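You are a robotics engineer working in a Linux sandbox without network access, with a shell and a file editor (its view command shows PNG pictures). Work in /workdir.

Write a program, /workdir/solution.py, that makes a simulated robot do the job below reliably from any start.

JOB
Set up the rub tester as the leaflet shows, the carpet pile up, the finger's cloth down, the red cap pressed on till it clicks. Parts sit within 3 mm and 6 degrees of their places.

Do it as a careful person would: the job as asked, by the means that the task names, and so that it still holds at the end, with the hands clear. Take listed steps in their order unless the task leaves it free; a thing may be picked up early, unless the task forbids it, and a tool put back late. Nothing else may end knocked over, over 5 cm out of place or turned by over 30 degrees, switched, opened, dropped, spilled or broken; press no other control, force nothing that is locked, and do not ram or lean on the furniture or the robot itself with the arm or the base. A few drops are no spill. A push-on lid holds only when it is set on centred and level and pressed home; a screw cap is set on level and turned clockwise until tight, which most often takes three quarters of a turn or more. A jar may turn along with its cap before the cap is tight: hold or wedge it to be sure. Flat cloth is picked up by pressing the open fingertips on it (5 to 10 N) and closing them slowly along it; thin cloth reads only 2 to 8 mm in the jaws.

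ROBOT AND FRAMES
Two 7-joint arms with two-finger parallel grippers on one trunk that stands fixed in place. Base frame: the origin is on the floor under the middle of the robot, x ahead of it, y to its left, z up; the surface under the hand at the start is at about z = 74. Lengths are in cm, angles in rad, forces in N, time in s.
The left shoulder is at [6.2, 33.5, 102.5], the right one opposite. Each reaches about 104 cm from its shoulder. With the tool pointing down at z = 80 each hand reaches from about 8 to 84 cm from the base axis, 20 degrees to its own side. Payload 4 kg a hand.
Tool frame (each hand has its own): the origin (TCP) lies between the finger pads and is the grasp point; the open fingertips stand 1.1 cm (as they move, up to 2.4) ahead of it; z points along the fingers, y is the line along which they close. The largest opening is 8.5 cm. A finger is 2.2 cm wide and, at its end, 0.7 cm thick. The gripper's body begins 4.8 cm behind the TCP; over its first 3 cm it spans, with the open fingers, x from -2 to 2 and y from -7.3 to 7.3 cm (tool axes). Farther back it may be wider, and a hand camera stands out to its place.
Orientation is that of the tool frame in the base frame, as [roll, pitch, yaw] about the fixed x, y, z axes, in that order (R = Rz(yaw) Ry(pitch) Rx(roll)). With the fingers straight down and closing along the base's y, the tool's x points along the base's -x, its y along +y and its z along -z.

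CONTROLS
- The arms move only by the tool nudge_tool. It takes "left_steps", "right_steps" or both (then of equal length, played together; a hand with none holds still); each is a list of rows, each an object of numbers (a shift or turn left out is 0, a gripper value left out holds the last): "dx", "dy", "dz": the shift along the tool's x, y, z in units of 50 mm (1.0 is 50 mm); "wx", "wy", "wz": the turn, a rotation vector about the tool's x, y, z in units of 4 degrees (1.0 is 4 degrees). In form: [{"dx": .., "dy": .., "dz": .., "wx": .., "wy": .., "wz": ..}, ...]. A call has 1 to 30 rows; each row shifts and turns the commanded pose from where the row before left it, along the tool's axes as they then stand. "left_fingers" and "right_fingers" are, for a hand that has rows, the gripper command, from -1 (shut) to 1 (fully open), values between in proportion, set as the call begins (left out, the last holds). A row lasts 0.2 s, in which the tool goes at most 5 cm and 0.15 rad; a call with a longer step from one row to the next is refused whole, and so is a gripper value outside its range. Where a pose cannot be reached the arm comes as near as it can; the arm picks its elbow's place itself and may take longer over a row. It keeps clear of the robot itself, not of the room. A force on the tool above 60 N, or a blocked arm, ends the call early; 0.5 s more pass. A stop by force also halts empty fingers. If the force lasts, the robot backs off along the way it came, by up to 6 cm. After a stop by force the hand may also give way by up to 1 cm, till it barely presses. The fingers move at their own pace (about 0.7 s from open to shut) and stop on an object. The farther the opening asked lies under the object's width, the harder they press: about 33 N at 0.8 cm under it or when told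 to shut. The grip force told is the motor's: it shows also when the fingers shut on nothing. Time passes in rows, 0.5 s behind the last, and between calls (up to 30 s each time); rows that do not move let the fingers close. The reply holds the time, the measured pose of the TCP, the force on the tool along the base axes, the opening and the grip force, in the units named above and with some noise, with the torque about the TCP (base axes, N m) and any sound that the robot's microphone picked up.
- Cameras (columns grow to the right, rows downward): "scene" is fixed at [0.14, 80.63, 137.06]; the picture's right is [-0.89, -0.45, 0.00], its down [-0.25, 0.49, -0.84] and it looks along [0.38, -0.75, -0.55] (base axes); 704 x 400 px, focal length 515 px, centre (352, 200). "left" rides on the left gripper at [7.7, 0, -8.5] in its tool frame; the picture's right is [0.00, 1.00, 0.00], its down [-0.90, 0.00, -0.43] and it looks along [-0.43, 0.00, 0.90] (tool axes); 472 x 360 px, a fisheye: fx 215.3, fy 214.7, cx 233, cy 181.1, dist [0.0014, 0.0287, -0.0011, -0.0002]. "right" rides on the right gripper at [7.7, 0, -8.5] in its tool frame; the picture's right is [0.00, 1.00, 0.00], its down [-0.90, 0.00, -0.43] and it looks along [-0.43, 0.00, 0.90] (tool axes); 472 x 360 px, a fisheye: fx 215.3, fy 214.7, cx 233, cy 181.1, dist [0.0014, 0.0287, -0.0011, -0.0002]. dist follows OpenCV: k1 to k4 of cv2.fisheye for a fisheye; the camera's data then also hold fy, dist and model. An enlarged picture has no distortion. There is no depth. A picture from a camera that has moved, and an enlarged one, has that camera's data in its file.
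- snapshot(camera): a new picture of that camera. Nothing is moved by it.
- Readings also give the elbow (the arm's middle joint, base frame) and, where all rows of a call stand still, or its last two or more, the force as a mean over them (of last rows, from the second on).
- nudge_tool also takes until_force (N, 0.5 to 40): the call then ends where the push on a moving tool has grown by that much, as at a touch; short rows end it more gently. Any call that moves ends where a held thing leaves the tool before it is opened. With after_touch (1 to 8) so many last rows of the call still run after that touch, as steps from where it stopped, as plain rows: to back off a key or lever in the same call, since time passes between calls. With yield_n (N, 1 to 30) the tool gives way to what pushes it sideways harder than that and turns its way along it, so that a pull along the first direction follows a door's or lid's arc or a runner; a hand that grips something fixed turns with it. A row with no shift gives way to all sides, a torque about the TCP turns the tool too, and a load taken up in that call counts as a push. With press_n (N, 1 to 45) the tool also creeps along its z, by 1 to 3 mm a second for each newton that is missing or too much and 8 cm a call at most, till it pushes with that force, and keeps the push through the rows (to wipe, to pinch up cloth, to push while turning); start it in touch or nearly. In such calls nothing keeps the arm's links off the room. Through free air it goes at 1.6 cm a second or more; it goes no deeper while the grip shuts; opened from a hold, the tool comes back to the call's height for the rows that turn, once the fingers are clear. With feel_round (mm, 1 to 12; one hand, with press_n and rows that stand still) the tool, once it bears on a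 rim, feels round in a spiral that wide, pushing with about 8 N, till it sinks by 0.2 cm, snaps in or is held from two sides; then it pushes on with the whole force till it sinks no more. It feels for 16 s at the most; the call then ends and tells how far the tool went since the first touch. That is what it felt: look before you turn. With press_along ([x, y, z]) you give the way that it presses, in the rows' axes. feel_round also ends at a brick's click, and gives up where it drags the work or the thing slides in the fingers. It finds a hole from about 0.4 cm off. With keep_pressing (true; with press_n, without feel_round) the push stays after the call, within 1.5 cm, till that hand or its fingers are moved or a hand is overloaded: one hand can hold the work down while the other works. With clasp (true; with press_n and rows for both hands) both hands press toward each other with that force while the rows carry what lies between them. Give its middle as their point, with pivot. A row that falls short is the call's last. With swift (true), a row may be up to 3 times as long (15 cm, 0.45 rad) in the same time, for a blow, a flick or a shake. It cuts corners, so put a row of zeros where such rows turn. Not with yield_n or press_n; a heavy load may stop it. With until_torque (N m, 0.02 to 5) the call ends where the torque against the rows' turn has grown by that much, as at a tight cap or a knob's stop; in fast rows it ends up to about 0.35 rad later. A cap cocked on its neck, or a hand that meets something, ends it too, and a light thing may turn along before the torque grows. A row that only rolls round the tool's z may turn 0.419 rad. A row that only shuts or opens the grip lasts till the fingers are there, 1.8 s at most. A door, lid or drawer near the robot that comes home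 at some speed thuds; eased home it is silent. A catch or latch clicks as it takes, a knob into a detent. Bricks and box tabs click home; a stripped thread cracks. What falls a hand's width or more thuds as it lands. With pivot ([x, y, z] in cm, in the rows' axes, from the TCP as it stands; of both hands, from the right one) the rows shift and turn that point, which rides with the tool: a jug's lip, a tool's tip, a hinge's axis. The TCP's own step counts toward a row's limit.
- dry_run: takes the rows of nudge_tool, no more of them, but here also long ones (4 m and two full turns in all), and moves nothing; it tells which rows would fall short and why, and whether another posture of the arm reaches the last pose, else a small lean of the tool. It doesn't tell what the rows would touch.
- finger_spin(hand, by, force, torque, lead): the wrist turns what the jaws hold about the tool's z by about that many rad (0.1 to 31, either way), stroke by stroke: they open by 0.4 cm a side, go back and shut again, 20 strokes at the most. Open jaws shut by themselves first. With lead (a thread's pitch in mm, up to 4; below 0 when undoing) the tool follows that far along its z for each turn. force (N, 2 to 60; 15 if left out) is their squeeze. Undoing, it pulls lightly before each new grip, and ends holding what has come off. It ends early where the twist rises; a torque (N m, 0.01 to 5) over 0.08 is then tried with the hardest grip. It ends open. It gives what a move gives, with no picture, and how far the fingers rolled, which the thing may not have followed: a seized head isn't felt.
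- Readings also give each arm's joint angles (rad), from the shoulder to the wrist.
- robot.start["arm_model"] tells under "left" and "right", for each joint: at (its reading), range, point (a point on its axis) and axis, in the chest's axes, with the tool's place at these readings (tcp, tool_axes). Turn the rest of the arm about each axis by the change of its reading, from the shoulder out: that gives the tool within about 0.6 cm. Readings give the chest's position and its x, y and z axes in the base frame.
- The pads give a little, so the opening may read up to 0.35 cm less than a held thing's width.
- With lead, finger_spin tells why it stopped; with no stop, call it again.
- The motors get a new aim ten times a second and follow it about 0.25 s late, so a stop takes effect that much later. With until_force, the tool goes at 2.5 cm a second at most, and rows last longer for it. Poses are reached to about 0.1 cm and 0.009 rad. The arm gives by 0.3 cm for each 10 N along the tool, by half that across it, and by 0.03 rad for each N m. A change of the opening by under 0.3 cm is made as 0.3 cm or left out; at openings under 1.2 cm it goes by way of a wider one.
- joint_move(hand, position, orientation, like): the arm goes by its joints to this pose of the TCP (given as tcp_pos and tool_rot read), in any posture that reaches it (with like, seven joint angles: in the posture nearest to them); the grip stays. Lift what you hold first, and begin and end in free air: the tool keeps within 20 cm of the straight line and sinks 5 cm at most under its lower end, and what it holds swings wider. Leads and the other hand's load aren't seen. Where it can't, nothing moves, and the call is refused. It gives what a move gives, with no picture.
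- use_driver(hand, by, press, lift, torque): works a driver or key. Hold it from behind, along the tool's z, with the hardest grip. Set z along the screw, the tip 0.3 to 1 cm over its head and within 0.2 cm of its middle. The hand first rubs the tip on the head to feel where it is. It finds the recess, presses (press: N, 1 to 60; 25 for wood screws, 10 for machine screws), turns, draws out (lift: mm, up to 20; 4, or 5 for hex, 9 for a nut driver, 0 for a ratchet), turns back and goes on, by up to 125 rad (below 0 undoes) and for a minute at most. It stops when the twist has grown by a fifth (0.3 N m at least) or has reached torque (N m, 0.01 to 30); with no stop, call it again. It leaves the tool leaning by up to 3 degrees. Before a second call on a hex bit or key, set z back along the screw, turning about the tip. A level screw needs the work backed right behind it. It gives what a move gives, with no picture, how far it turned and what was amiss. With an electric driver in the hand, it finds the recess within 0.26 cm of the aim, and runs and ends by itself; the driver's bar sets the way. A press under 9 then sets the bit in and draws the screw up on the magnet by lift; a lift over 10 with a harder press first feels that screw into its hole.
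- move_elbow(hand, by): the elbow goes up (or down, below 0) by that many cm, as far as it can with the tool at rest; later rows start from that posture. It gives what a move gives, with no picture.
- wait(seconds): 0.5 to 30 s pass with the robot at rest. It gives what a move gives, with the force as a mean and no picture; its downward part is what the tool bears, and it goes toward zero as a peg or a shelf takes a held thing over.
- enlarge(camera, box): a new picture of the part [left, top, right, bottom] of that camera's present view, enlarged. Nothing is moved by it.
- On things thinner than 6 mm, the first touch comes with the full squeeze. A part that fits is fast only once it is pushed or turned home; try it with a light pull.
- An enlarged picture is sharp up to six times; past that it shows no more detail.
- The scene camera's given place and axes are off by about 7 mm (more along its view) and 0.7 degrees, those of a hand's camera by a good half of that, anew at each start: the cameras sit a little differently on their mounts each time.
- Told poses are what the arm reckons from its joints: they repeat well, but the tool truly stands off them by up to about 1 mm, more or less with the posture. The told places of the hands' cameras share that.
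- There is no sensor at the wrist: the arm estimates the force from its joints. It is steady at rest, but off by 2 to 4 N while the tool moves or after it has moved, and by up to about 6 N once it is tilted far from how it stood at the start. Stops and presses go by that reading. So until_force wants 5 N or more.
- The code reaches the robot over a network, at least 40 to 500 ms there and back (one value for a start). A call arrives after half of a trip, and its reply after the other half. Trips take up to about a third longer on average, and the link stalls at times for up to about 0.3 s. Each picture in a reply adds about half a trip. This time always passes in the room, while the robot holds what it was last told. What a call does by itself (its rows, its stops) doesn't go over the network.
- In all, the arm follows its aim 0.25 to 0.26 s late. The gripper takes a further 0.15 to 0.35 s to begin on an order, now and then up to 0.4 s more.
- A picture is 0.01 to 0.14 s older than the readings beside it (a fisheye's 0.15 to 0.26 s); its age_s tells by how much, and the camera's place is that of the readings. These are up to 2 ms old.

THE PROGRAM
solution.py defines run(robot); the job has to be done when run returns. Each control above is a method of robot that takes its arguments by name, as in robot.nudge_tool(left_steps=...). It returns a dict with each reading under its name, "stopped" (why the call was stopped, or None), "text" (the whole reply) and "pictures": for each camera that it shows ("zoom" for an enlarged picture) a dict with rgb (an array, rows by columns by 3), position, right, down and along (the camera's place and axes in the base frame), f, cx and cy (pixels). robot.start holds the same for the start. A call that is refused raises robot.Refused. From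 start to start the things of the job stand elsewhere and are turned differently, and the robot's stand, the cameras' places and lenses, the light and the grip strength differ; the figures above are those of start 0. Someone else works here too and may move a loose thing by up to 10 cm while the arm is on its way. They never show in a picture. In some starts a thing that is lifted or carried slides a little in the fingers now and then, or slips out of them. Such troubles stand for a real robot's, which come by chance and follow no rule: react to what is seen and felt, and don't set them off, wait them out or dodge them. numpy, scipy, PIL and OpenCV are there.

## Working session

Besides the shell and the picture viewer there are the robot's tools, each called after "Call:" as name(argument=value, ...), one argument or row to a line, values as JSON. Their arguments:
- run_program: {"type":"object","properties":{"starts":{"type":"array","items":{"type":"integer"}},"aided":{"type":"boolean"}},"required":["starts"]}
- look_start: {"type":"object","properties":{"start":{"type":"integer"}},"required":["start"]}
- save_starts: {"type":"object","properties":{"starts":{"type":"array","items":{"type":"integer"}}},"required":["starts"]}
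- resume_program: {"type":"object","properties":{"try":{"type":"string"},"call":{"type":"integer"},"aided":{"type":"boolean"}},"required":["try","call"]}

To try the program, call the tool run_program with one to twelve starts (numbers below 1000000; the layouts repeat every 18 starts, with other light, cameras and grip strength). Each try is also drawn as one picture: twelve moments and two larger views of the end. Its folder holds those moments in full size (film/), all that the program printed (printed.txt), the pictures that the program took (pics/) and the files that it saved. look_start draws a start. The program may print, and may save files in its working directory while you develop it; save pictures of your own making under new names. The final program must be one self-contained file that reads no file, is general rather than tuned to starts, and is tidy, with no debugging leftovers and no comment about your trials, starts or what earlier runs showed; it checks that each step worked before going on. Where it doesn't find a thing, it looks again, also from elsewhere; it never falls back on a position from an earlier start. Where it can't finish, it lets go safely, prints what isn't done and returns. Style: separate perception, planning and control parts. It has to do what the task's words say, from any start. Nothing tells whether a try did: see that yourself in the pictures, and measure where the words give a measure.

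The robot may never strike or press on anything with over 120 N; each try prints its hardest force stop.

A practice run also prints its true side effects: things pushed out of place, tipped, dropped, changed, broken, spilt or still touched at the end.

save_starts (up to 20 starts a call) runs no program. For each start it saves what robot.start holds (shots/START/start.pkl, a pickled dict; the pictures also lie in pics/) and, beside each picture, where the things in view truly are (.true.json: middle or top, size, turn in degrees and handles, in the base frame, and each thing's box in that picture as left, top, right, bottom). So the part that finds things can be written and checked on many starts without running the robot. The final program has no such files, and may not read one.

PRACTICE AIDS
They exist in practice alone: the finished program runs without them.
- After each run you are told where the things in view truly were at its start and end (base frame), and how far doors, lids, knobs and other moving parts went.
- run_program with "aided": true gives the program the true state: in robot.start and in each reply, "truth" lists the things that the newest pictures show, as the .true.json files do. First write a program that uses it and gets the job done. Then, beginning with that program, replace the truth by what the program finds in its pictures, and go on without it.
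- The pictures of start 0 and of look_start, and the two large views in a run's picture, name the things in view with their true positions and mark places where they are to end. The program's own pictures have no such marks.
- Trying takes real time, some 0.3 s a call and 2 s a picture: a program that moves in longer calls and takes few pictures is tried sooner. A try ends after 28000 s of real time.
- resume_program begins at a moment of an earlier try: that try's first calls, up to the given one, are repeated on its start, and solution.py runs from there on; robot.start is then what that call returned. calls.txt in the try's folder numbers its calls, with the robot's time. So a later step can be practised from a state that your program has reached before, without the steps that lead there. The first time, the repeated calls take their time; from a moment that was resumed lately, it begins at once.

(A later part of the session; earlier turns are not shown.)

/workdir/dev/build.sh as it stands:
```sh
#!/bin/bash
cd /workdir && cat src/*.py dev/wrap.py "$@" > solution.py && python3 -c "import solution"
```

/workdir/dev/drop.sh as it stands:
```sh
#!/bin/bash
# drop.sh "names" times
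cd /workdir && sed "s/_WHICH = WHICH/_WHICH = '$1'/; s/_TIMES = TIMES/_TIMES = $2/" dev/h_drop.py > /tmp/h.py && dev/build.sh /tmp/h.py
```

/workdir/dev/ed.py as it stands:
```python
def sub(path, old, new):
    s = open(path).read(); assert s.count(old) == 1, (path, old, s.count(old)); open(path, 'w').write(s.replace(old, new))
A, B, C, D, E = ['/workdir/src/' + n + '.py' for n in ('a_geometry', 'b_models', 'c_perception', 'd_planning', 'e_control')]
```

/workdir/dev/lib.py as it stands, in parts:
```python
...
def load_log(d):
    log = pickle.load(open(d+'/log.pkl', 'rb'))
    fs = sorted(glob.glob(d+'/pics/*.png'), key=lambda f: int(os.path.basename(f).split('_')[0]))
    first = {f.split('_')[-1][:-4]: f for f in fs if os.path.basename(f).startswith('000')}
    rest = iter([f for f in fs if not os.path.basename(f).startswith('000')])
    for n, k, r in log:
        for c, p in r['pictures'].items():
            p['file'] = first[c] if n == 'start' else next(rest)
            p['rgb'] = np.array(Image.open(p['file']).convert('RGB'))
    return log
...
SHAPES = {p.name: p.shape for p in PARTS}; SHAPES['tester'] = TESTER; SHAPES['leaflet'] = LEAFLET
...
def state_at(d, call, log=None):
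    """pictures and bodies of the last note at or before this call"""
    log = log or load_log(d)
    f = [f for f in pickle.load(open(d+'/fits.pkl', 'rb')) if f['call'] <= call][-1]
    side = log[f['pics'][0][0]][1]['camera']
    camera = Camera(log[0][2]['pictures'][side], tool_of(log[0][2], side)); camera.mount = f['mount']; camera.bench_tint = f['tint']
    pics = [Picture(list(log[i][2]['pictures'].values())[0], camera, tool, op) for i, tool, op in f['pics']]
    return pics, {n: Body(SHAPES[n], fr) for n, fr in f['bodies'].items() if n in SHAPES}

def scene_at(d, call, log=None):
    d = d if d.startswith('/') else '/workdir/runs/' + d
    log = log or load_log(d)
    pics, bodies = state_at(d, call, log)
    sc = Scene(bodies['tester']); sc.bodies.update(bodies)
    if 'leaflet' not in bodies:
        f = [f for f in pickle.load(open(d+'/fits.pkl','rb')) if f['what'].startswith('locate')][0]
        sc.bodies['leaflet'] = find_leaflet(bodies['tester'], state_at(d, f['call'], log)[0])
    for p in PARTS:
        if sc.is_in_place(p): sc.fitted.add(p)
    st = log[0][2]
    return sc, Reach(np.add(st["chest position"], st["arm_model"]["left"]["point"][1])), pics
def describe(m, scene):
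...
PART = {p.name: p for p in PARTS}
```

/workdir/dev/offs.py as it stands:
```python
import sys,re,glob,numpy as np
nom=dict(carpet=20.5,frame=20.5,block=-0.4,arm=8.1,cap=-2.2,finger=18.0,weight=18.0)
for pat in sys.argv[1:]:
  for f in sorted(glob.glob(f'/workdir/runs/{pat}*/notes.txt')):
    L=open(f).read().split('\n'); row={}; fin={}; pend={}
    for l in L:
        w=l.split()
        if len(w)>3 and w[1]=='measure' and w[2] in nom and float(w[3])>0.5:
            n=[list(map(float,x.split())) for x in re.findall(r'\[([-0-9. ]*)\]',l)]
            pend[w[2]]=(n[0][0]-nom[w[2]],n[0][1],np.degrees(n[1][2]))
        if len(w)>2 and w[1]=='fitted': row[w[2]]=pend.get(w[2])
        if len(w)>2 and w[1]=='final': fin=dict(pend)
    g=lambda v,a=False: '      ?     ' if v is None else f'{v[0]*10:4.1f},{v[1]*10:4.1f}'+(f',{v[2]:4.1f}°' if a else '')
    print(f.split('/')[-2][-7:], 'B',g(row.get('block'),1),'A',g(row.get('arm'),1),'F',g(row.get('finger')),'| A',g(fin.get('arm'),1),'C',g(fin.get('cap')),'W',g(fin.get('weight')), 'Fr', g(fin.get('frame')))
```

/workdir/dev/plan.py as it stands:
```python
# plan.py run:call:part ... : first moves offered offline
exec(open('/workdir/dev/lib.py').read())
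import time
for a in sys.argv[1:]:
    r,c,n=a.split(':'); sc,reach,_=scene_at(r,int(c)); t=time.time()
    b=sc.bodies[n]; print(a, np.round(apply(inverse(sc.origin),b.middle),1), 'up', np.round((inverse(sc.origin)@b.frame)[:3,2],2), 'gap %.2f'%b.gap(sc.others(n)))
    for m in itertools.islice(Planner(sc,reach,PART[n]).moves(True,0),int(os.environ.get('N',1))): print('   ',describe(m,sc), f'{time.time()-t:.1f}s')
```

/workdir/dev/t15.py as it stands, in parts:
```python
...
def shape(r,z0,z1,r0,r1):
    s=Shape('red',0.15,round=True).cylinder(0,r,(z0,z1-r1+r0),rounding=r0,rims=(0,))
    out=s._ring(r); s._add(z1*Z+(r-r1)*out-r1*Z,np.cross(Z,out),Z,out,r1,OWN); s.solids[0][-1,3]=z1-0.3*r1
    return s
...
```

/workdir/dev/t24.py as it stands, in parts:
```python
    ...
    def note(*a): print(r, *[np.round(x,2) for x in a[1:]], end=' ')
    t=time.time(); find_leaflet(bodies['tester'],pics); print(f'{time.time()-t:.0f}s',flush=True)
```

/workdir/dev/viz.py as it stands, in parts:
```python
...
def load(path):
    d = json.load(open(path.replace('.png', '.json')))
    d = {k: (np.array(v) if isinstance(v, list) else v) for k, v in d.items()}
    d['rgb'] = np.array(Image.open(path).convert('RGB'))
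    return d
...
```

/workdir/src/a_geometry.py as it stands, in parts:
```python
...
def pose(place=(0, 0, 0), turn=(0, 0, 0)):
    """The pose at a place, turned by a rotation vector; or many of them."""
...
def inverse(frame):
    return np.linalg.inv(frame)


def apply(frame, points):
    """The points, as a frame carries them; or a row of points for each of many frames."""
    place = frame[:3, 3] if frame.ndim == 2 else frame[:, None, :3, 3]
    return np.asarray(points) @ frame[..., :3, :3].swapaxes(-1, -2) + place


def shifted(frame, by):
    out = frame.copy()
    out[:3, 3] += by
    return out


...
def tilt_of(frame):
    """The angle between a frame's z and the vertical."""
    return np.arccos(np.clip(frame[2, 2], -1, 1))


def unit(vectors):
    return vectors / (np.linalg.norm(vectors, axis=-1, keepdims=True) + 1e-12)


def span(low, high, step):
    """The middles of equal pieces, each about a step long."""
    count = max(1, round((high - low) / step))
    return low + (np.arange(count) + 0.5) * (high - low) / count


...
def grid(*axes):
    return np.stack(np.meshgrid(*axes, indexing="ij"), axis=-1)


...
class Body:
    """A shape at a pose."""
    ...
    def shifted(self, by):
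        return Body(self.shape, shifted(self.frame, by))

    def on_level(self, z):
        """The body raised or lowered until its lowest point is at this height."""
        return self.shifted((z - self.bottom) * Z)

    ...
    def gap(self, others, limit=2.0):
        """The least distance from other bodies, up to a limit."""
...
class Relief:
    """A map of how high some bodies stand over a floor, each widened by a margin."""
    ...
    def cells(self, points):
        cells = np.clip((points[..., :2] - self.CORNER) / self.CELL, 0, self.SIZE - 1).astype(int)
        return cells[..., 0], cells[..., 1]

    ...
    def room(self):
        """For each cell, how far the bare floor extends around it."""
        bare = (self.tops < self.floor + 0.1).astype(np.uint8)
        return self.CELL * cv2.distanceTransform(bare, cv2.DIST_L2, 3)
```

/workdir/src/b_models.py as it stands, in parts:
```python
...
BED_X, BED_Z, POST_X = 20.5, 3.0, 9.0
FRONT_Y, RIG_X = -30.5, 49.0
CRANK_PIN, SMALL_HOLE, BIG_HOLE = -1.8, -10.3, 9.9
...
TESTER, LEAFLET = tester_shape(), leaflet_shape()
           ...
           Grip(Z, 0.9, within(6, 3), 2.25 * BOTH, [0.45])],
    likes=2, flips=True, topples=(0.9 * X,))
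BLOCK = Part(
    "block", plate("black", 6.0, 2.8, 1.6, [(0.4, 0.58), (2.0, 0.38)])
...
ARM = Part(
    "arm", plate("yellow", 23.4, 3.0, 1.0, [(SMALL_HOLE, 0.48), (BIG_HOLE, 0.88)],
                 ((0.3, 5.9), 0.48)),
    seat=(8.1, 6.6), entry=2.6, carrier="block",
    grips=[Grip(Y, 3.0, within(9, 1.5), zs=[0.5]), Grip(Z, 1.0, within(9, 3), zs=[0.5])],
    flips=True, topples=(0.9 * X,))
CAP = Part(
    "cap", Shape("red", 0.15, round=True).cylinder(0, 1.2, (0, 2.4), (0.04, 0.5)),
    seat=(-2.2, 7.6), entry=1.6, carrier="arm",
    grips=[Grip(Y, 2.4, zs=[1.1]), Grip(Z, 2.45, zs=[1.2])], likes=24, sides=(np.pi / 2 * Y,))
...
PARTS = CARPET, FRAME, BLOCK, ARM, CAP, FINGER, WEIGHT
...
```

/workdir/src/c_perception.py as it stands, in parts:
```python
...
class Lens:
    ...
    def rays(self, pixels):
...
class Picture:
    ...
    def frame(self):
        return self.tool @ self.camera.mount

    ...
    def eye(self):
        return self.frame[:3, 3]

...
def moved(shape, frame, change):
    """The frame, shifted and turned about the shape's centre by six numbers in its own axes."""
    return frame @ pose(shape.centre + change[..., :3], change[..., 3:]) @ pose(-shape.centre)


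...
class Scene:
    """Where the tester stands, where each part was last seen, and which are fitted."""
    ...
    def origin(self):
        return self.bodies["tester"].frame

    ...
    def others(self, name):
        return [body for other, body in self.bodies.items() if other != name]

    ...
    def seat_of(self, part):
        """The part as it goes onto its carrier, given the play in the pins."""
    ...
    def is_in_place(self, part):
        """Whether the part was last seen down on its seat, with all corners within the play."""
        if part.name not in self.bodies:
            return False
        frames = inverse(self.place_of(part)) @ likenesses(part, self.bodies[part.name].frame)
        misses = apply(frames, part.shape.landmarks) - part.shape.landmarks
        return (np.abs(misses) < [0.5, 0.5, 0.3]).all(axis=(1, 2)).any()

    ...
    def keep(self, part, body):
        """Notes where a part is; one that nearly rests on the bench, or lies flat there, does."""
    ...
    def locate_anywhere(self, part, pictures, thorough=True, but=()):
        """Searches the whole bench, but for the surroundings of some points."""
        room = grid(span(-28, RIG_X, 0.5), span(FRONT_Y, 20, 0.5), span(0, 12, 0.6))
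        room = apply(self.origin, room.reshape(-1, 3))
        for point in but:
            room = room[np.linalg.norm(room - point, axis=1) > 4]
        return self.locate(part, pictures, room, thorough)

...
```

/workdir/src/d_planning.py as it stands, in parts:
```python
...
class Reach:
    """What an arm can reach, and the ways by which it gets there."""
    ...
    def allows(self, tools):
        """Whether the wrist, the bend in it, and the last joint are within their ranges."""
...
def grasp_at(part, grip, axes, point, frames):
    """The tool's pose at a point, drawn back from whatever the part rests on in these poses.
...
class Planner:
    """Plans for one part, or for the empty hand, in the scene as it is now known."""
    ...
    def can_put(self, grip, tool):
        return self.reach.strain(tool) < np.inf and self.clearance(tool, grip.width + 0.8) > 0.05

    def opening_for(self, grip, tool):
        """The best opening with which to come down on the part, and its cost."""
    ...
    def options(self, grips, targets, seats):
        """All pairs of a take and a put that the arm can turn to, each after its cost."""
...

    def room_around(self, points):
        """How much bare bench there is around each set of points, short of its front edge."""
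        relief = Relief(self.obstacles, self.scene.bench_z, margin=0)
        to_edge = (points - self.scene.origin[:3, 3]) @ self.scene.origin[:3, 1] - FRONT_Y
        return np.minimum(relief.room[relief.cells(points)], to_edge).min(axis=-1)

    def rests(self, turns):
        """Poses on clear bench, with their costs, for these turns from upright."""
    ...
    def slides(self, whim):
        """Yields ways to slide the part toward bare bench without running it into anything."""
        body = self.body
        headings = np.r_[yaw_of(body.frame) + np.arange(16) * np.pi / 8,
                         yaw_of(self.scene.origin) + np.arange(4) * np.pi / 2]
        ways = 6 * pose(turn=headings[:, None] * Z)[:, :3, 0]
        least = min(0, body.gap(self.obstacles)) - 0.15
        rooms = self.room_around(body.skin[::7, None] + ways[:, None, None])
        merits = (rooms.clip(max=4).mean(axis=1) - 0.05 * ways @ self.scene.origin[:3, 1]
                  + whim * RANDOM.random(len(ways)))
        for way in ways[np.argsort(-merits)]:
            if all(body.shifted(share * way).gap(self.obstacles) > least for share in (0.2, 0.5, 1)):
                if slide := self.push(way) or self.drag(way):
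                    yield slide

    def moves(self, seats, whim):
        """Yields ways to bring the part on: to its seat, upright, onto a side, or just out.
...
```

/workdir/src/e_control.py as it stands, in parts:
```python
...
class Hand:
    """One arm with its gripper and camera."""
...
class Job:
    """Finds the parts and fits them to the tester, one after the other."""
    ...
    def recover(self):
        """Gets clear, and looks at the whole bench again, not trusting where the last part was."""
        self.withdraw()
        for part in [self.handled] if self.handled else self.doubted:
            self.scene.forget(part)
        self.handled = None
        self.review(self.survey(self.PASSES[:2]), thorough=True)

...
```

View /workdir/pics/a.png

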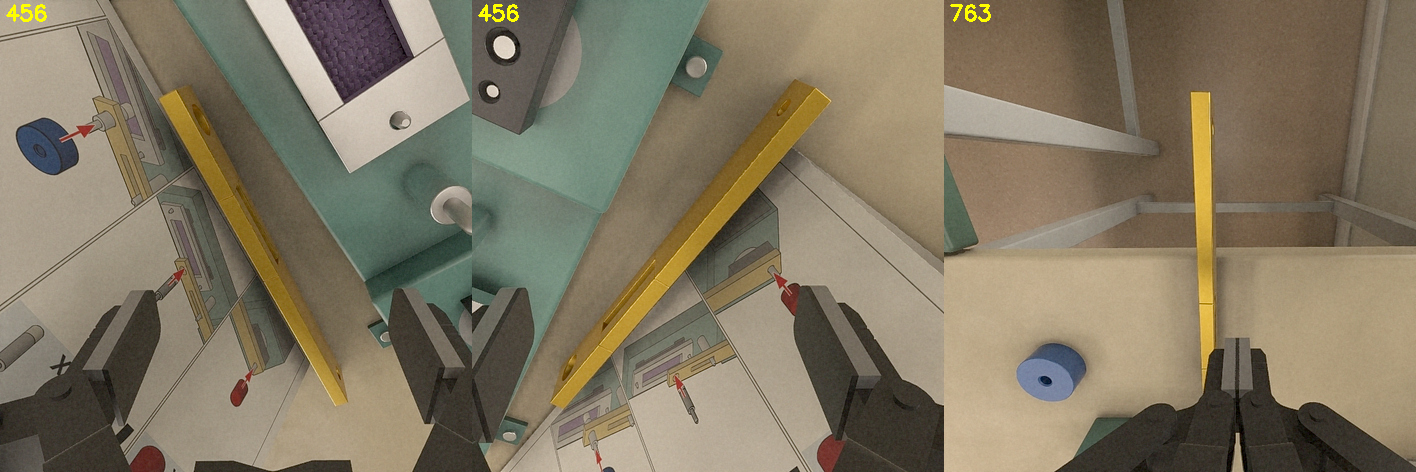

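```bash
cd /workdir && cat > dev/t35.py <<'EOF'
exec(open('/workdir/dev/lib.py').read())
sc,reach,pics=scene_at('024_start56',763); p=pics[0]
for px in ([20,250],[450,247]):
    ray=p.frame[:3,:3]@p.lens.rays(np.array([px],float))[0]; pt=p.eye+ray*(sc.bench_z-p.eye[2])/ray[2]; print('edge',np.round(apply(inverse(sc.origin),pt),1))
sc,reach,pics=scene_at('024_start56',765)
pl=Planner(sc,reach,ARM); R=pl.rests((0*Z,*ARM.topples))
for f,c in R: print(np.round(apply(inverse(sc.origin)@f,ARM.shape.centre),1), np.round((inverse(sc.origin)@f)[:3,2],1), round(c,1))
O=list(pl.options(ARM.grips,R,False)); print(len(O))
why=Counter()
for c,o in O:
    grip,*_,(start,target)=o; g,dr=grasp_at(ARM,*o)
    if dr==np.inf: why['drawn']+=1; continue
    if not reach.allows(start@g): why['reach']+=1; continue
    op,t=pl.opening_for(grip,start@g)
    if not op: why['opening']+=1; continue
    why['ok' if pl.can_put(grip,target@g) else 'put']+=1
print(why)
EOF
python3 dev/t35.py
```

```text
edge [-21.7 -11.5   0. ]
edge [-21.8  20.1   0. ]
[-12.  -19.    0.5] [0. 0. 1.] 1.1
[-10.  -23.    0.5] [0. 0. 1.] 1.2
[ 28.  -15.    0.5] [0. 0. 1.] 1.5
[ 38.  -13.    0.5] [0. 0. 1.] 2.1
[ 40.  -11.    0.5] [0. 0. 1.] 2.5
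[ 40.  -15.    0.5] [0. 0. 1.] 3.4
[-12.  -19.    0.5] [0. 0. 1.] 1.1
[-10.  -23.    0.5] [0. 0. 1.] 1.2
[ 28.  -15.    0.5] [0. 0. 1.] 1.5
[ 38.  -13.    0.5] [0. 0. 1.] 2.1
[ 40.  -11.    0.5] [0. 0. 1.] 2.5
[ 40.  -15.    0.5] [0. 0. 1.] 3.4
[-12.  -19.    1.5] [ 0.  -0.8  0.6] 2.0
[-10.  -23.    1.5] [ 0.  -0.8  0.6] 2.1
[ 28.  -15.    1.5] [ 0.  -0.8  0.6] 2.4
[ 38.  -13.    1.5] [ 0.8 -0.   0.6] 3.0
[ 40.  -11.    1.5] [ 0.8 -0.   0.6] 3.4
[ 40.  -15.    1.5] [ 0.8 -0.   0.6] 4.3
[-12.  -19.    1.5] [0.  0.8 0.6] 2.0
[-10.  -23.    1.5] [0.  0.8 0.6] 2.1
[ 28.  -15.    1.5] [0.  0.8 0.6] 2.4
[ 38.  -13.    1.5] [-0.8  0.   0.6] 3.0
[ 40.  -11.    1.5] [-0.8  0.   0.6] 3.4
[ 40.  -15.    1.5] [-0.8  0.   0.6] 4.3
667
Counter({'put': 570, 'opening': 97})
```

```bash
cd /workdir && python3 - <<'EOF'
exec(open('/workdir/dev/ed.py').read())
sub(B, "FRONT_Y, RIG_X = -30.5, 49.0", "FRONT_Y, END_X, RIG_X = -30.5, -21.7, 49.0")
sub(B, '''    flips=True, topples=(0.9 * X,))
CAP''', '''    flips=True, topples=(1.1 * X,))
CAP''')
sub(C, "room = grid(span(-28, RIG_X, 0.5), span(FRONT_Y, 20, 0.5), span(0, 12, 0.6))", "room = grid(span(END_X - 3, RIG_X, 0.5), span(FRONT_Y, 20, 0.5), span(0, 12, 0.6))")
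sub(D, '''    def room_around(self, points):
        """How much bare bench there is around each set of points, short of its front edge."""
        relief = Relief(self.obstacles, self.scene.bench_z, margin=0)
        to_edge = (points - self.scene.origin[:3, 3]) @ self.scene.origin[:3, 1] - FRONT_Y
        return np.minimum(relief.room[relief.cells(points)], to_edge).min(axis=-1)
''', '''    def to_edge(self, points):
        """How far points are from the bench's front edge or its end."""
        return (apply(inverse(self.scene.origin), points)[..., :2] - [END_X, FRONT_Y]).min(axis=-1)

    def room_around(self, points):
        """How much bare bench there is around each set of points."""
        relief = Relief(self.obstacles, self.scene.bench_z, margin=0)
        return np.minimum(relief.room[relief.cells(points)], self.to_edge(points)).min(axis=-1)
''')
sub(D, '''        least = min(0, body.gap(self.obstacles)) - 0.15
''', '''        ways = ways[self.to_edge(body.middle + ways) > min(8, self.to_edge(body.middle))]
        least = min(0, body.gap(self.obstacles)) - 0.15
''')
EOF
python3 dev/t35.py | tail -2;  N=2 python3 dev/plan.py 024_start56:457:arm 024_start56:508:arm 024_start56:562:arm 024_start56:664:arm 024_start56:721:arm
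```

```text
795
Counter({'put': 378, 'ok': 343, 'opening': 74})
024_start56:457:arm [8.  9.9 1.5] up [0.15 0.99 0.  ] gap 1.15
    REST[ 26. -13.   2.] up [ 0.  -0.9  0.5] grip 1 at [0.  2.  0.5] lean [0, 27] open 1.9 0.5s
    REST[ 26. -13.   2.] up [ 0.  -0.9  0.5] grip 1 at [0.  2.  0.5] lean [0, 27] open 1.9 0.6s
024_start56:508:arm [ 2.5 10.   1.5] up [0.13 0.99 0.  ] gap 1.22
    REST[ 26. -13.   2.] up [-0.  -0.9  0.5] grip 1 at [0.  2.  0.5] lean [0, 27] open 1.9 0.7s
    REST[ 26. -13.   2.] up [-0.  -0.9  0.5] grip 1 at [0.  2.  0.5] lean [0, 27] open 1.9 0.7s
024_start56:562:arm [-3.3 10.2  1.5] up [0.11 0.99 0.  ] gap 1.60
    REST[ 26. -13.   2.] up [ 0.  -0.9  0.5] grip 1 at [0.  2.  0.5] lean [0, 27] open 1.9 0.4s
    REST[ 26. -13.   2.] up [ 0.  -0.9  0.5] grip 1 at [0.  2.  0.5] lean [0, 27] open 1.9 0.4s
024_start56:664:arm [-14.7  10.8   1.5] up [0.04 1.   0.  ] gap 2.00
    REST[ 26. -13.   2.] up [-0.  -0.9  0.5] grip 1 at [0.  2.  0.5] lean [0, 27] open 3.2 0.1s
    REST[ 26. -13.   2.] up [-0.  -0.9  0.5] grip 1 at [0.  2.  0.5] lean [0, 27] open 3.2 0.1s
024_start56:721:arm [-19.    6.5   1.5] up [-0.03 -1.    0.  ] gap 2.00
    REST[ 26. -13.   2.] up [ 0.  -0.9  0.5] grip 1 at [0.  2.  0.5] lean [0, 27] open 3.2 0.1s
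    REST[ 26. -13.   2.] up [ 0.  -0.9  0.5] grip 1 at [0.  2.  0.5] lean [0, 27] open 3.2 0.1s
```

```bash
cd /workdir && ls dev/*.py | tr '\n' ' '; cat > dev/cover.py <<'EOF'
exec(open('/workdir/dev/lib.py').read())
import time
rng=np.random.default_rng(int(os.environ.get('SEED',0)))
h=np.pi/2
POSES=dict(carpet=dict(over=np.pi*Y,edge=h*X),frame=dict(edge=h*X),
 block=dict(side=h*X,side2=-h*X,end=h*Y,end2=-h*Y,over=(np.pi-0.5)*Y,over2=(np.pi+0.5)*Y,overside=(np.pi-1.08)*X),
 arm=dict(edge=h*X),cap=dict(side=h*Y,over=np.pi*Y),finger=dict(side=h*Y),weight=dict(rim=h*X))
runs=sorted(glob.glob('/workdir/runs/023*'))
scenes=[]
for d in runs:
    f=[f for f in pickle.load(open(d+'/fits.pkl','rb')) if f['what']=='plan carpet'][0]
    b={n:Body(SHAPES[n],fr) for n,fr in f['bodies'].items()}
    st=pickle.load(open(d+'/log.pkl','rb'))[0][2]
    scenes.append((b,Reach(np.add(st["chest position"], st["arm_model"]["left"]["point"][1]))))
for name in sys.argv[1:]:
  part=PART[name]
  for label,turn in POSES[name].items():
    res=[]; t=time.time()
    for b,reach in scenes:
        sc=Scene(b['tester']); sc.bodies.update(b)
        for p in PARTS[:PARTS.index(part)]: sc.bodies[p.name]=sc.seat_of(p); sc.fitted.add(p)
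        while True:
            xy=rng.uniform([-15,-26],[38,8])
            body=Body(part.shape,sc.origin@pose([*xy,0],rng.uniform(0,7)*Z)@pose(turn=turn)@pose(-part.shape.centre)).on_level(sc.bench_z)
            if body.gap(sc.others(name))>0.3: break
        sc.keep(part,body); chain=''
        for step in range(6):
            m=next(Planner(sc,reach,part).moves(True,0.3*step),None)
            if m is None: chain+='X'; break
            if isinstance(m,Slide): chain+='s'; sc.keep(part,sc.bodies[name].shifted(6*unit(m.way))); continue
            if m.seats: chain+='!'; break
            f=m.target; 
            if 0.1<tilt_of(f)<1.3:
                f=moved(part.shape,f,np.r_[0,0,0,unit(np.cross(Z,f[2,:3]))*tilt_of(f)]); chain+='t'
            else: chain+='r'
            sc.keep(part,Body(part.shape,f).on_level(sc.bench_z))
        res.append(chain+('' if chain[-1]=='!' else f'@{xy.round()}'))
    print(name,label,' '.join(res),f'{time.time()-t:.0f}s',flush=True)
EOF
(python3 dev/cover.py carpet frame arm cap finger weight > /tmp/c1.txt &  python3 dev/cover.py block > /tmp/c2.txt; wait); cat /tmp/c1.txt /tmp/c2.txt
```

```text
dev/base.py dev/colours.py dev/crop.py dev/drops.py dev/ed.py dev/h_calib.py dev/h_drop.py dev/h_dropdata.py dev/h_flip.py dev/joints.py dev/lib.py dev/listdrops.py dev/mont.py dev/offs.py dev/plan.py dev/shapefit.py dev/show.py dev/sum.py dev/sum2.py dev/t1.py dev/t10.py dev/t11.py dev/t12.py dev/t13.py dev/t14.py dev/t15.py dev/t16.py dev/t2.py dev/t20.py dev/t21.py dev/t22.py dev/t23.py dev/t24.py dev/t25.py dev/t3.py dev/t30.py dev/t31.py dev/t32.py dev/t33.py dev/t34.py dev/t35.py dev/t4.py dev/t5.py dev/t6.py dev/t7.py dev/t8.py dev/t9.py dev/tri.py dev/viz.py dev/wrap.py carpet over rt! t! t! t! rt! t! 8s
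carpet edge t! t! t! t! t! t! 1s
frame edge t! t! t! t! t! t! 1s
arm edge t! t! t! t! t! t! 1s
cap side r! r! rr! rr! rr! rr! 12s
cap over rr! rr! rr! rr! rr! rr! 23s
finger side r! r! rr! rr! r! r! 11s
weight rim r! r! r! r! r! r! 2s
block side r! r! rr! rr! rr! r! 32s
block side2 rr! r! rr! r! rr! r! 33s
block end rr! r! r! r! r! rr! 23s
block end2 r! r! r! r! r! r! 3s
block over rr! rr! rr! rr! rr! rr! 59s
block over2 rr! ssrr! rr! srr! rr! rr! 81s
block overside rr! rr! rr! rr! rr! rr! 50s
```

```bash
cd /workdir && cat > dev/resume.py <<'EOF'
# resume.py run call : builds a solution that goes on from the scene as noted at that call
exec(open('/workdir/dev/lib.py').read())
import subprocess
run,call=sys.argv[1],int(sys.argv[2])
f=[f for f in pickle.load(open(f'/workdir/runs/{run}/fits.pkl','rb')) if f['call']<=call][-1]
st=pickle.load(open(f'/workdir/runs/{run}/log.pkl','rb'))[0][2]
pic={k:(np.asarray(v).tolist() if not isinstance(v,str) else v) for k,v in st['pictures']['left'].items()}
open('/tmp/h.py','w').write(f'''
_STATE = {dict(mount=f['mount'].tolist(),tint=f['tint'].tolist(),bodies={n:b.tolist() for n,b in f['bodies'].items()},pic=pic)!r}
def _prepare(self):
    cam = self.hand.camera; cam.mount = np.array(_STATE['mount']); cam.bench_tint = np.array(_STATE['tint'])
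    shapes = dict(tester=TESTER, leaflet=LEAFLET, **{{p.name: p.shape for p in PARTS}})
    bodies = {{n: Body(shapes[n], np.array(b)) for n, b in _STATE['bodies'].items()}}
    self.scene = Scene(bodies['tester']); self.scene.bodies.update(bodies)
    for p in PARTS:
        if not self.scene.is_in_place(p): break
        self.scene.fitted.add(p)
    self.clicked = CAP in self.scene.fitted; self.handled = self.due
    self.recover()
Job.prepare = _prepare
_hand_init = Hand.__init__
def _hi(s, robot, side):
    robot.start.setdefault('arm_model', {{side: dict(point=v['point'], range=v['range']) for side, v in {({s:dict(point=np.asarray(v['point']).tolist(),range=np.asarray(v['range']).tolist()) for s,v in st['arm_model'].items()})!r}.items()}})
    robot.start.setdefault('chest position', {np.asarray(st['chest position']).tolist()!r})
    robot.start['pictures'].setdefault(side, dict(_STATE['pic'], rgb=np.zeros((360, 472, 3), np.uint8)))
    _hand_init(s, robot, side)
Hand.__init__ = _hi
''')
subprocess.run(['/workdir/dev/build.sh','/tmp/h.py'])
EOF
sed -n 416,424p runs/024_start56/calls.txt; python3 dev/resume.py 024_start56 420
```

```text
416 690.7 s nudge_tool
417 691.9 s wait
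418 693.9 s nudge_tool
419 695.1 s wait
420 696.9 s nudge_tool
421 698.3 s nudge_tool
422 701.9 s nudge_tool
423 703.2 s wait
424 704.4 s wait
```

Call:
resume_program(
  try="024_start56",
  call=419,
)

```text
start 56: the program ran to its end; ended at 1144 s after 316 calls; force stops 0; side effects: none; picture: runs/025_start56/film.png
truly, at the start (base frame, cm): purple carpet specimen middle [56.7, -9.4, 74.5], turned -65.0 degrees; hold-down frame middle [43.4, -1.9, 74.4], turned 93.0 degrees; crank block middle [47.6, 40.3, 76.1], turned 69.0 degrees; rubbing arm middle [41.0, 32.4, 74.5], turned -96.0 degrees; rubbing finger middle [46.9, 19.2, 77.8], turned -72.0 degrees; blue ring weight middle [56.2, 38.3, 75.1], turned -59.0 degrees; red retaining cap middle [39.2, 15.3, 75.2], turned -124.0 degrees; green tube plug middle [38.6, -25.3, 74.7], turned 179.0 degrees; green tube plug middle [46.6, -25.3, 74.7], turned 179.0 degrees; yellow tube plug middle [54.6, -25.3, 74.7], turned 179.0 degrees
truly, at the end (base frame, cm): purple carpet specimen middle [63.5, 6.5, 77.5], turned -90.0 degrees; hold-down frame middle [63.5, 6.6, 78.4], turned 90.0 degrees; crank block middle [63.5, 27.5, 81.1], turned -91.0 degrees; rubbing arm middle [63.4, 19.0, 81.1], turned -90.0 degrees; rubbing finger middle [63.5, 9.1, 81.8], turned -80.0 degrees; blue ring weight middle [63.5, 9.0, 84.3], turned -94.0 degrees; red retaining cap middle [63.5, 29.3, 82.9], turned -111.0 degrees; leaflet middle [82.5, 5.5, 87.3], turned -100.0 degrees; blue tube plug middle [42.6, -43.3, 74.7], turned 179.0 degrees; green tube plug middle [38.6, -25.3, 74.7], turned 179.0 degrees; blue tube plug middle [50.6, -43.3, 74.7], turned 179.0 degrees; green tube plug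 middle [46.6, -25.3, 74.7], turned 179.0 degrees; yellow tube plug middle [54.6, -25.3, 74.7], turned 179.0 degrees
```

```bash
cd /workdir && python3 dev/sum2.py 025; grep -E "plan arm|leaflet|set down|grip " runs/025_start56/notes.txt | cut -c1-130 | head; grep leaflet runs/024_start56/notes.txt | cut -c1-90; grep leaflet runs/021_start56/notes.txt | cut -c1-90
```

```text
== 025_start56 #41>arm REST t63 g1 l0/27 arm@(26,-12,0.5) 
  END #316 cpu 40.40
#31 leaflet 0.67 59.08 252.00 [82.69 5.60 73.96] -100.89
#41 plan arm REST[ 26. -13.   2.] tilt 63 grip 1 at [0.  2.  0.5] lean [0, 27] open 1.9
#62 grip 1.00 [-0.009 -0.037 0.041] [-0.60 -2.70 -1.70]
#74 set down [0.04 0.00 -0.25] [0.20 -0.20 0.40]
#90 plan arm seat grip 0 at [-0.   0.   2.5] lean [0, 0] open 5.2
#113 grip 3.00 [-0.009 0.002 -0.009] [0.90 -1.50 -3.20]
#152 plan cap seat grip 0 at [-0.  0.  3.] lean [0, 0] open 4.6
#166 grip 2.36 [0.018 0.011 0.019] [0.00 -0.60 -1.30]
#201 plan finger seat grip 0 at [-0.   0.   6.4] lean [0, 0] open 3.8
#220 grip 1.56 [0.04 -0.02 -0.07] [0.60 -0.80 -1.40]
#45 leaflet 0.98 158.88 243.20 [81.55 5.93 73.99] -97.51
#98 leaflet 0.98 160.00 242.40 [81.57 5.93 74.00] -97.59
#210 leaflet 1.00 162.76 240.80 [81.54 5.91 73.98] -97.56
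#322 leaflet 0.98 161.76 242.40 [81.57 5.90 73.98] -97.53
#448 leaflet 0.66 50.95 250.40 [82.65 5.66 73.96] -100.90
#499 leaflet 0.88 100.56 248.00 [82.20 5.69 74.02] -99.10
#552 leaflet 0.96 132.41 248.80 [82.23 5.70 74.03] -98.94
#605 leaflet 0.97 138.55 249.60 [82.20 5.74 74.03] -98.88
#655 leaflet 0.99 161.37 248.80 [82.18 5.72 74.04] -98.93
#709 leaflet 1.00 164.48 251.20 [82.17 5.72 74.04] -98.86
#764 leaflet 0.99 170.46 250.40 [82.20 5.70 74.06] -98.87
#815 leaflet 1.00 171.00 248.00 [82.18 5.71 74.04] -98.92
#853 leaflet 0.99 166.62 250.40 [82.15 5.72 74.01] -98.91
#45 leaflet 0.97 162.71 242.40 [81.54 5.92 74.01] -97.50
#327 leaflet 0.98 158.69 244.80 [81.57 5.94 73.98] -97.51
```

```bash
cd /workdir && dev/drop.sh "carpet frame block arm cap finger weight" 1
```

```text
(no output)
```

Call:
run_program(
  starts=[59,62,64,65,66,67],
)

```text
start 59: the program ran to its end; ended at 1317 s after 945 calls; force stops 0; side effects: none; picture: runs/026_start59/film.png
truly, at the start (base frame, cm): purple carpet specimen middle [63.2, -11.8, 74.5], turned -60.0 degrees; hold-down frame middle [47.3, -1.3, 74.4], turned -121.0 degrees; crank block middle [56.3, 36.5, 76.1], turned -68.0 degrees; rubbing arm middle [43.7, 31.9, 74.5], turned -91.0 degrees; rubbing finger middle [58.2, 11.0, 77.8], turned -77.0 degrees; blue ring weight middle [58.6, 16.9, 75.1], turned -100.0 degrees; red retaining cap middle [49.1, 30.8, 75.2], turned 139.0 degrees; green tube plug middle [43.6, -25.3, 74.7], turned 179.0 degrees
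truly, at the end (base frame, cm): purple carpet specimen middle [68.5, 6.5, 77.5], turned 90.0 degrees; hold-down frame middle [68.5, 6.5, 78.4], turned -90.0 degrees; crank block middle [68.5, 27.4, 81.1], turned -89.0 degrees; rubbing arm middle [68.5, 19.0, 81.1], turned -89.0 degrees; rubbing finger middle [68.6, 9.1, 81.8], turned -91.0 degrees; blue ring weight middle [68.6, 9.0, 84.3], turned 16.0 degrees; red retaining cap middle [68.4, 29.2, 82.9], turned 45.0 degrees; leaflet middle [88.3, 7.9, 87.3], turned -90.0 degrees; blue tube plug middle [47.6, -43.3, 74.7], turned 179.0 degrees; green tube plug middle [43.6, -25.3, 74.7], turned 179.0 degrees; green tube plug middle [51.6, -25.3, 74.7], turned 179.0 degrees; blue tube plug middle [55.6, -43.3, 74.7], turned 179.0 degrees; yellow tube plug middle [59.6, -25.3, 74.7], turned 179.0 degrees

start 62: the program ran to its end; ended at 1949 s after 1279 calls; force stops 0; side effects: none; picture: runs/026_start62/film.png
truly, at the start (base frame, cm): purple carpet specimen middle [47.7, -1.4, 74.5], turned -114.0 degrees; hold-down frame middle [36.6, 0.1, 74.4], turned -80.0 degrees; crank block middle [52.4, 39.2, 76.1], turned -26.0 degrees; rubbing arm middle [35.8, 29.1, 74.5], turned 93.0 degrees; rubbing finger middle [45.2, 28.8, 77.8], turned -125.0 degrees; blue ring weight middle [50.2, 16.0, 75.1], turned -134.0 degrees; red retaining cap middle [44.1, 15.0, 75.2], turned -172.0 degrees; green tube plug middle [41.6, -25.3, 74.7], turned 179.0 degrees; green tube plug middle [33.6, -25.3, 74.7], turned 179.0 degrees; yellow tube plug middle [49.6, -25.3, 74.7], turned 179.0 degrees
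truly, at the end (base frame, cm): purple carpet specimen middle [58.5, 6.5, 77.5], turned -90.0 degrees; hold-down frame middle [58.5, 6.4, 78.4], turned -90.0 degrees; crank block middle [58.5, 27.5, 81.1], turned -89.0 degrees; rubbing arm middle [58.5, 18.9, 81.1], turned -90.0 degrees; rubbing finger middle [58.5, 9.1, 81.8], turned 143.0 degrees; blue ring weight middle [58.5, 9.0, 84.3], turned -85.0 degrees; red retaining cap middle [58.5, 29.3, 82.9], turned -75.0 degrees; leaflet middle [79.7, 4.3, 87.3], turned -109.0 degrees; blue tube plug middle [37.6, -43.3, 74.7], turned 179.0 degrees; blue tube plug middle [45.6, -43.3, 74.7], turned 179.0 degrees; green tube plug middle [33.6, -25.3, 74.7], turned 179.0 degrees; green tube plug middle [41.6, -25.3, 74.7], turned 179.0 degrees; yellow tube plug middle [49.6, -25.3, 74.7], turned 179.0 degrees

start 64: the program ran to its end; ended at 1474 s after 969 calls; force stops 0; side effects: none; picture: runs/026_start64/film.png
truly, at the start (base frame, cm): purple carpet specimen middle [55.1, -10.6, 74.5], turned 14.0 degrees; hold-down frame middle [36.2, -4.2, 74.4], turned -95.0 degrees; crank block middle [42.4, 27.2, 76.1], turned 124.0 degrees; rubbing arm middle [34.3, 21.6, 74.5], turned -101.0 degrees; rubbing finger middle [41.3, 21.1, 77.8], turned -64.0 degrees; blue ring weight middle [49.4, 8.5, 75.1], turned 12.0 degrees; red retaining cap middle [54.1, 41.0, 75.2], turned -85.0 degrees; green tube plug middle [33.6, -25.3, 74.7], turned 179.0 degrees; green tube plug middle [41.6, -25.3, 74.7], turned 179.0 degrees
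truly, at the end (base frame, cm): purple carpet specimen middle [58.5, 6.4, 77.5], turned 90.0 degrees; hold-down frame middle [58.5, 6.4, 78.4], turned -90.0 degrees; crank block middle [58.5, 27.4, 81.1], turned -91.0 degrees; rubbing arm middle [58.6, 18.9, 81.1], turned -90.0 degrees; rubbing finger middle [58.6, 9.1, 81.8], turned -92.0 degrees; blue ring weight middle [58.5, 9.0, 84.3], turned 102.0 degrees; red retaining cap middle [58.6, 29.2, 82.9], turned -91.0 degrees; leaflet middle [77.1, 10.4, 87.3], turned -94.0 degrees; blue tube plug middle [37.6, -43.3, 74.7], turned 179.0 degrees; blue tube plug middle [45.6, -43.3, 74.7], turned 179.0 degrees; green tube plug middle [33.6, -25.3, 74.7], turned 179.0 degrees; green tube plug middle [41.6, -25.3, 74.7], turned 179.0 degrees; yellow tube plug middle [49.6, -25.3, 74.7], turned 179.0 degrees

start 65: the program ran to its end; ended at 1894 s after 1183 calls; force stops 0; side effects: none; picture: runs/026_start65/film.png
truly, at the start (base frame, cm): purple carpet specimen middle [53.5, -3.9, 74.5], turned 91.0 degrees; hold-down frame middle [42.9, -1.0, 74.4], turned -88.0 degrees; crank block middle [48.4, 25.9, 76.1], turned 41.0 degrees; rubbing arm middle [48.3, 43.2, 74.5], turned 72.0 degrees; rubbing finger middle [54.3, 23.6, 77.8], turned -86.0 degrees; blue ring weight middle [54.7, 14.3, 75.1], turned 48.0 degrees; red retaining cap middle [48.2, 14.0, 75.2], turned -120.0 degrees; green tube plug middle [43.6, -25.3, 74.7], turned 179.0 degrees; green tube plug middle [51.6, -25.3, 74.7], turned 179.0 degrees; yellow tube plug middle [59.6, -25.3, 74.7], turned 179.0 degrees
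truly, at the end (base frame, cm): purple carpet specimen middle [68.5, 6.4, 77.5], turned 90.0 degrees; hold-down frame middle [68.5, 6.5, 78.4], turned -90.0 degrees; crank block middle [68.5, 27.4, 81.1], turned -90.0 degrees; rubbing arm middle [68.4, 18.9, 81.1], turned -91.0 degrees; rubbing finger middle [68.3, 9.0, 81.8], turned -124.0 degrees; blue ring weight middle [68.3, 9.0, 84.3], turned 49.0 degrees; red retaining cap middle [68.5, 29.2, 82.9], turned 80.0 degrees; leaflet middle [90.9, 16.4, 87.3], turned -91.0 degrees; blue tube plug middle [47.6, -43.3, 74.7], turned 179.0 degrees; green tube plug middle [43.6, -25.3, 74.7], turned 179.0 degrees; green tube plug middle [51.6, -25.3, 74.7], turned 179.0 degrees; blue tube plug middle [55.6, -43.3, 74.7], turned 179.0 degrees; yellow tube plug middle [59.6, -25.3, 74.7], turned 179.0 degrees

start 66: the program ran to its end; ended at 2021 s after 1100 calls; force stops 0; side effects: none; picture: runs/026_start66/film.png
truly, at the start (base frame, cm): purple carpet specimen middle [48.3, -11.4, 74.5], turned -44.0 degrees; hold-down frame middle [34.9, -10.9, 74.4], turned 88.0 degrees; crank block middle [43.5, 41.9, 76.1], turned 57.0 degrees; rubbing arm middle [31.6, 33.2, 74.5], turned 93.0 degrees; rubbing finger middle [43.9, 26.0, 77.8], turned -74.0 degrees; blue ring weight middle [42.5, 7.2, 75.1], turned 53.0 degrees; red retaining cap middle [32.8, 13.7, 75.2], turned 125.0 degrees; green tube plug middle [36.6, -25.3, 74.7], turned 179.0 degrees; yellow tube plug middle [44.6, -25.3, 74.7], turned 179.0 degrees; green tube plug middle [28.6, -25.3, 74.7], turned 179.0 degrees; leaflet middle [74.3, 7.9, 87.3], turned -105.0 degrees
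truly, at the end (base frame, cm): purple carpet specimen middle [53.5, 6.5, 77.5], turned 90.0 degrees; hold-down frame middle [53.5, 6.4, 78.4], turned 90.0 degrees; crank block middle [53.5, 27.4, 81.1], turned -90.0 degrees; rubbing arm middle [53.5, 18.9, 81.1], turned -90.0 degrees; rubbing finger middle [53.5, 9.1, 81.8], turned 163.0 degrees; blue ring weight middle [53.5, 9.0, 84.3], turned -174.0 degrees; red retaining cap middle [53.5, 29.2, 82.9], turned 114.0 degrees; leaflet middle [74.3, 7.9, 87.3], turned -105.0 degrees; blue tube plug middle [32.6, -43.3, 74.7], turned 179.0 degrees; blue tube plug middle [40.6, -43.3, 74.7], turned 179.0 degrees; green tube plug middle [36.6, -25.3, 74.7], turned 179.0 degrees; green tube plug middle [28.6, -25.3, 74.7], turned 179.0 degrees; yellow tube plug middle [44.6, -25.3, 74.7], turned 179.0 degrees

start 67: the program ran to its end; ended at 1747 s after 1249 calls; force stops 0; side effects: none; picture: runs/026_start67/film.png
truly, at the start (base frame, cm): purple carpet specimen middle [46.4, 0.9, 74.5], turned -117.0 degrees; hold-down frame middle [35.5, 5.9, 74.4], turned -82.0 degrees; crank block middle [44.3, 43.5, 76.1], turned 80.0 degrees; rubbing arm middle [34.2, 28.4, 74.5], turned -84.0 degrees; rubbing finger middle [49.6, 30.9, 77.8], turned -100.0 degrees; blue ring weight middle [44.0, 16.2, 75.1], turned -18.0 degrees; red retaining cap middle [43.2, 27.6, 75.2], turned -117.0 degrees; green tube plug middle [33.6, -20.3, 74.7], turned 179.0 degrees; green tube plug middle [41.6, -20.3, 74.7], turned 179.0 degrees; yellow tube plug middle [49.6, -20.3, 74.7], turned 179.0 degrees
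truly, at the end (base frame, cm): purple carpet specimen middle [58.6, 11.4, 77.5], turned -90.0 degrees; hold-down frame middle [58.5, 11.4, 78.4], turned -90.0 degrees; crank block middle [58.5, 32.4, 81.1], turned -89.0 degrees; rubbing arm middle [58.5, 24.0, 81.1], turned -90.0 degrees; rubbing finger middle [58.5, 14.1, 81.8], turned 167.0 degrees; blue ring weight middle [58.5, 14.0, 84.3], turned 36.0 degrees; red retaining cap middle [58.5, 34.2, 82.9], turned -98.0 degrees; leaflet middle [83.5, 23.7, 87.3], turned -96.0 degrees; blue tube plug middle [37.6, -38.3, 74.7], turned 179.0 degrees; blue tube plug middle [45.6, -38.3, 74.7], turned 179.0 degrees; green tube plug middle [33.6, -20.3, 74.7], turned 179.0 degrees; green tube plug middle [41.6, -20.3, 74.7], turned 179.0 degrees; yellow tube plug middle [49.6, -20.3, 74.7], turned 179.0 degrees
```

```bash
cd /workdir; N=2500 python3 dev/sum2.py 026; python3 dev/offs.py 026 024 | cut -c1-8,58-130
```

```text
== 026_start59 
  #72!DROP carpet #76 left hand out of reach, approached as far as the arm can: ro #77 left hand out of reach, approached as far as the arm can: ro untwist car@(39,-5,0.4) 
  #192!DROP frame fra@(28,-21,0.5) 
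  #306!DROP block blo@(0,0,5.8) 
  #369!DROP arm arm@(0,-15,0.5) 
  #492!DROP cap cap@(-3,-11,1.2)^(0.2,1,0) #533>cap REST t89 g0 l0/0 cap@(2,-17,1.2)^(-1,0,0) #582>cap REST t0 g0 l60/30 untwist cap@(4,-21,1.1) 
  #703!DROP finger fin@(16,-10,2.6) 
  #835!DROP weight wei@(12,-8,1.1) 
  END #945 cpu 198.21
== 026_start62 
  #69!DROP carpet car@(21,1,3.6)^(0,-0.1,1) #113>car seat g0 l6/0 
  #185!DROP frame fra@(26,-19,0.5) 
  #300!DROP block blo@(-12,-6,0.8) 
  #412!DROP arm arm@(8,-3,5.5) #456>arm seat g0 l1/0 
  #540!SLIP cap@(9,-15,1.2)^(-0.9,0.5,0) #584>cap REST t89 g1 l0/0 cap@(10,-19,1.2)^(0,1,0) #631>cap REST t0 g0 l30/60 untwist cap@(10,-19,1.1) 
  #755!DROP finger fin@(10,-7,3.6)^(0,1,0.2) #797>fin REST t0 g0 l16/60 fin@(16,-17,2.6) 
  #861!SLIP fin@(17,-12,0.8)^(0.5,0.9,0) #906>fin REST t89 g0 l0/0 fin@(16,-19,0.8)^(-1,0,0) #949>fin REST t0 g0 l45/45 fin@(10,-19,2.6) 
  #1076!DROP weight wei@(14,-12,1.1) 
  #1139!SLIP wei@(15,-10,1.1) #1227!finger has left its place wei@(18,0,10.3) 
  END #1279 cpu 325.51
== 026_start64 
  #72!DROP carpet car@(28,-3,3.7)^(0.2,0,1) #116>car seat g0 l11/0 
  #201!DROP frame fra@(24,-9,1.9)^(0.2,-0.1,1) #244>fra seat g0 l7/15 
  #265!SLIP fra@(22,-10,2.2)^(0.2,-0.1,1) #309>fra seat g0 l12/0 
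  #374!DROP block blo@(0,-10,0.8) 
  #491!DROP arm arm@(7,-8,1.7)^(-0.1,0,1) #534>arm seat g0 l6/0 #577 down -0.41 
  #619!DROP cap cap@(-8,-1,1.1) #660>cap seat g0 l15/15 #692 pressed [0.05 0.01 -0.29] [-0.50 -1.70 1.90] 
  #749!DROP finger fin@(47,-3,2.6)^(-0.5,-0.1,0.9) #783>fin seat g0 l30/0 #789!finger isn't where it was seen fin@(18,0,6.5) 
  #858!DROP weight wei@(19,-8,1.1) #899>wei seat g0 l15/15 
  END #969 cpu 264.26
== 026_start65 
  #75!DROP carpet car@(27,-10,0.4) #120>car REST t0 g0 l0/0 car@(28,-13,0.4) #211 down 0.64 
  #274!DROP frame fra@(26,-17,0.5) #329!frame isn't where it was seen fra@(34,-15,0.5) 
  #460!DROP block blo@(0,-10,0.8) 
  #586!DROP arm arm@(-16,-20,0.5) 
  #711!SLIP cap@(14,-19,1.2)^(-0.7,0.8,0) #753>cap REST t89 g0 l0/0 cap@(16,-23,1.2)^(0,1,0) #799>cap REST t0 g0 l30/60 cap@(17,-23,1.1) 
  #920!DROP finger fin@(18,0,6.6) 
  #1015!DROP weight wei@(13,-14,1.1) 
  #1079!SLIP wei@(13,-14,1.1) 
  END #1183 cpu 289.53
== 026_start66 
  #67!SLIP car@(37,-5,0.4) 
  #185!SLIP fra@(38,-18,0.5) 
  #305!DROP block blo@(-3,-2,5.8) #395>arm seat g0 l15/15 
  #422!DROP arm arm@(-3,-19,0.5) #462>fin REST t0 g0 l0/0 fin@(-8,-11,2.6) 
  #578!DROP cap cap@(5,-17,1.1)^(0,0,-1) #619>cap REST t89 g0 l60/30 cap@(8,-19,1.2)^(1,0,0) #659>cap REST t0 g0 l60/30 cap@(10,-15,1.1) 
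  #784!DROP finger fin@(2,-10,0.8)^(1,0.3,0) #825>fin REST t89 g0 l0/0 fin@(6,-13,0.8)^(1,0,0) #870>fin REST t0 g0 l45/45 fin@(10,-13,2.6) 
  #992!DROP weight wei@(20,-11,1.1) 
  END #1100 cpu 247.91
== 026_start67 #55!carpet isn't where it was seen car@(41,-13,0.4) 
  #127!DROP carpet car@(36,-10,0.4) 
  #251!DROP frame fra@(20,-2,5.0)^(0,-0.5,0.8) #293>fra seat g0 l31/0 #319!jaws missed frame fra@(20,-3,5.0)^(0,-0.5,0.8) #364>fra REST t0 g1 l31/0 fra@(34,-15,0.5) 
  #490!DROP block blo@(-1,2,6.4)^(0.1,1,0) #537>blo REST t89 g1 l0/0 blo@(-8,-13,1.4)^(0,1,0) #586>blo REST t0 g1 l30/60 blo@(-12,-11,0.8) 
  #699!DROP arm arm@(4,-24,0.5) 
  #820!DROP cap cap@(4,-15,1.1) 
  #933!DROP finger fin@(22,-1,7.1)^(0.8,0.1,-0.6) #977>fin REST t89 g0 l21/15 fin@(28,-13,0.8)^(1,0,0) #1026>fin REST t0 g0 l45/45 fin@(26,-13,2.6) 
  #1134!DROP weight wei@(16,-14,1.1) 
  END #1249 cpu 325.71
start59 -0.1, 0.2, 0.1° C  0.2,-0.6 W -0.3, 0.2 Fr  0.4, 0.1
start62  A  0.0, 0.3,-0.2° C -0.1,-0.5 W -0.2,-0.1 Fr  0.8,-0.3
start64   | A  0.0, 1.1,-0.1° C  0.1, 0.7 W -0.1,-0.2 Fr  0.8, 0.1
start65   | A  0.1,-0.1,-0.9° C  0.1, 0.0 W -0.3,-1.7 Fr  0.3, 0.4
start66  A -0.3, 0.1,-0.3° C  0.4, 0.3 W  0.1, 0.3 Fr  0.9, 0.4
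start67  A -0.9, 0.0,-0.2° C -0.5,-0.1 W  0.0, 0.3 Fr  1.0, 0.0
start56  A       ?      C       ?      W       ?      Fr       ?     
start57   | A -0.5, 0.4,-0.7° C -0.5, 0.7 W -0.9,-0.6 Fr  0.8,-0.3
start58  A -0.3,-0.2,-0.2° C -0.1,-0.7 W  0.4,-0.2 Fr  0.7, 0.3
start60  A  0.2, 0.5,-0.3° C  0.7,-0.2 W  0.3,-0.5 Fr  0.3, 0.6
start61  A -0.2, 0.1,-0.1° C  0.7,-0.7 W -0.3, 0.2 Fr  0.6, 0.4
start63  A -0.2, 0.3,-0.1° C -0.4,-0.3 W -0.6,-0.5 Fr  0.2,-0.5
```

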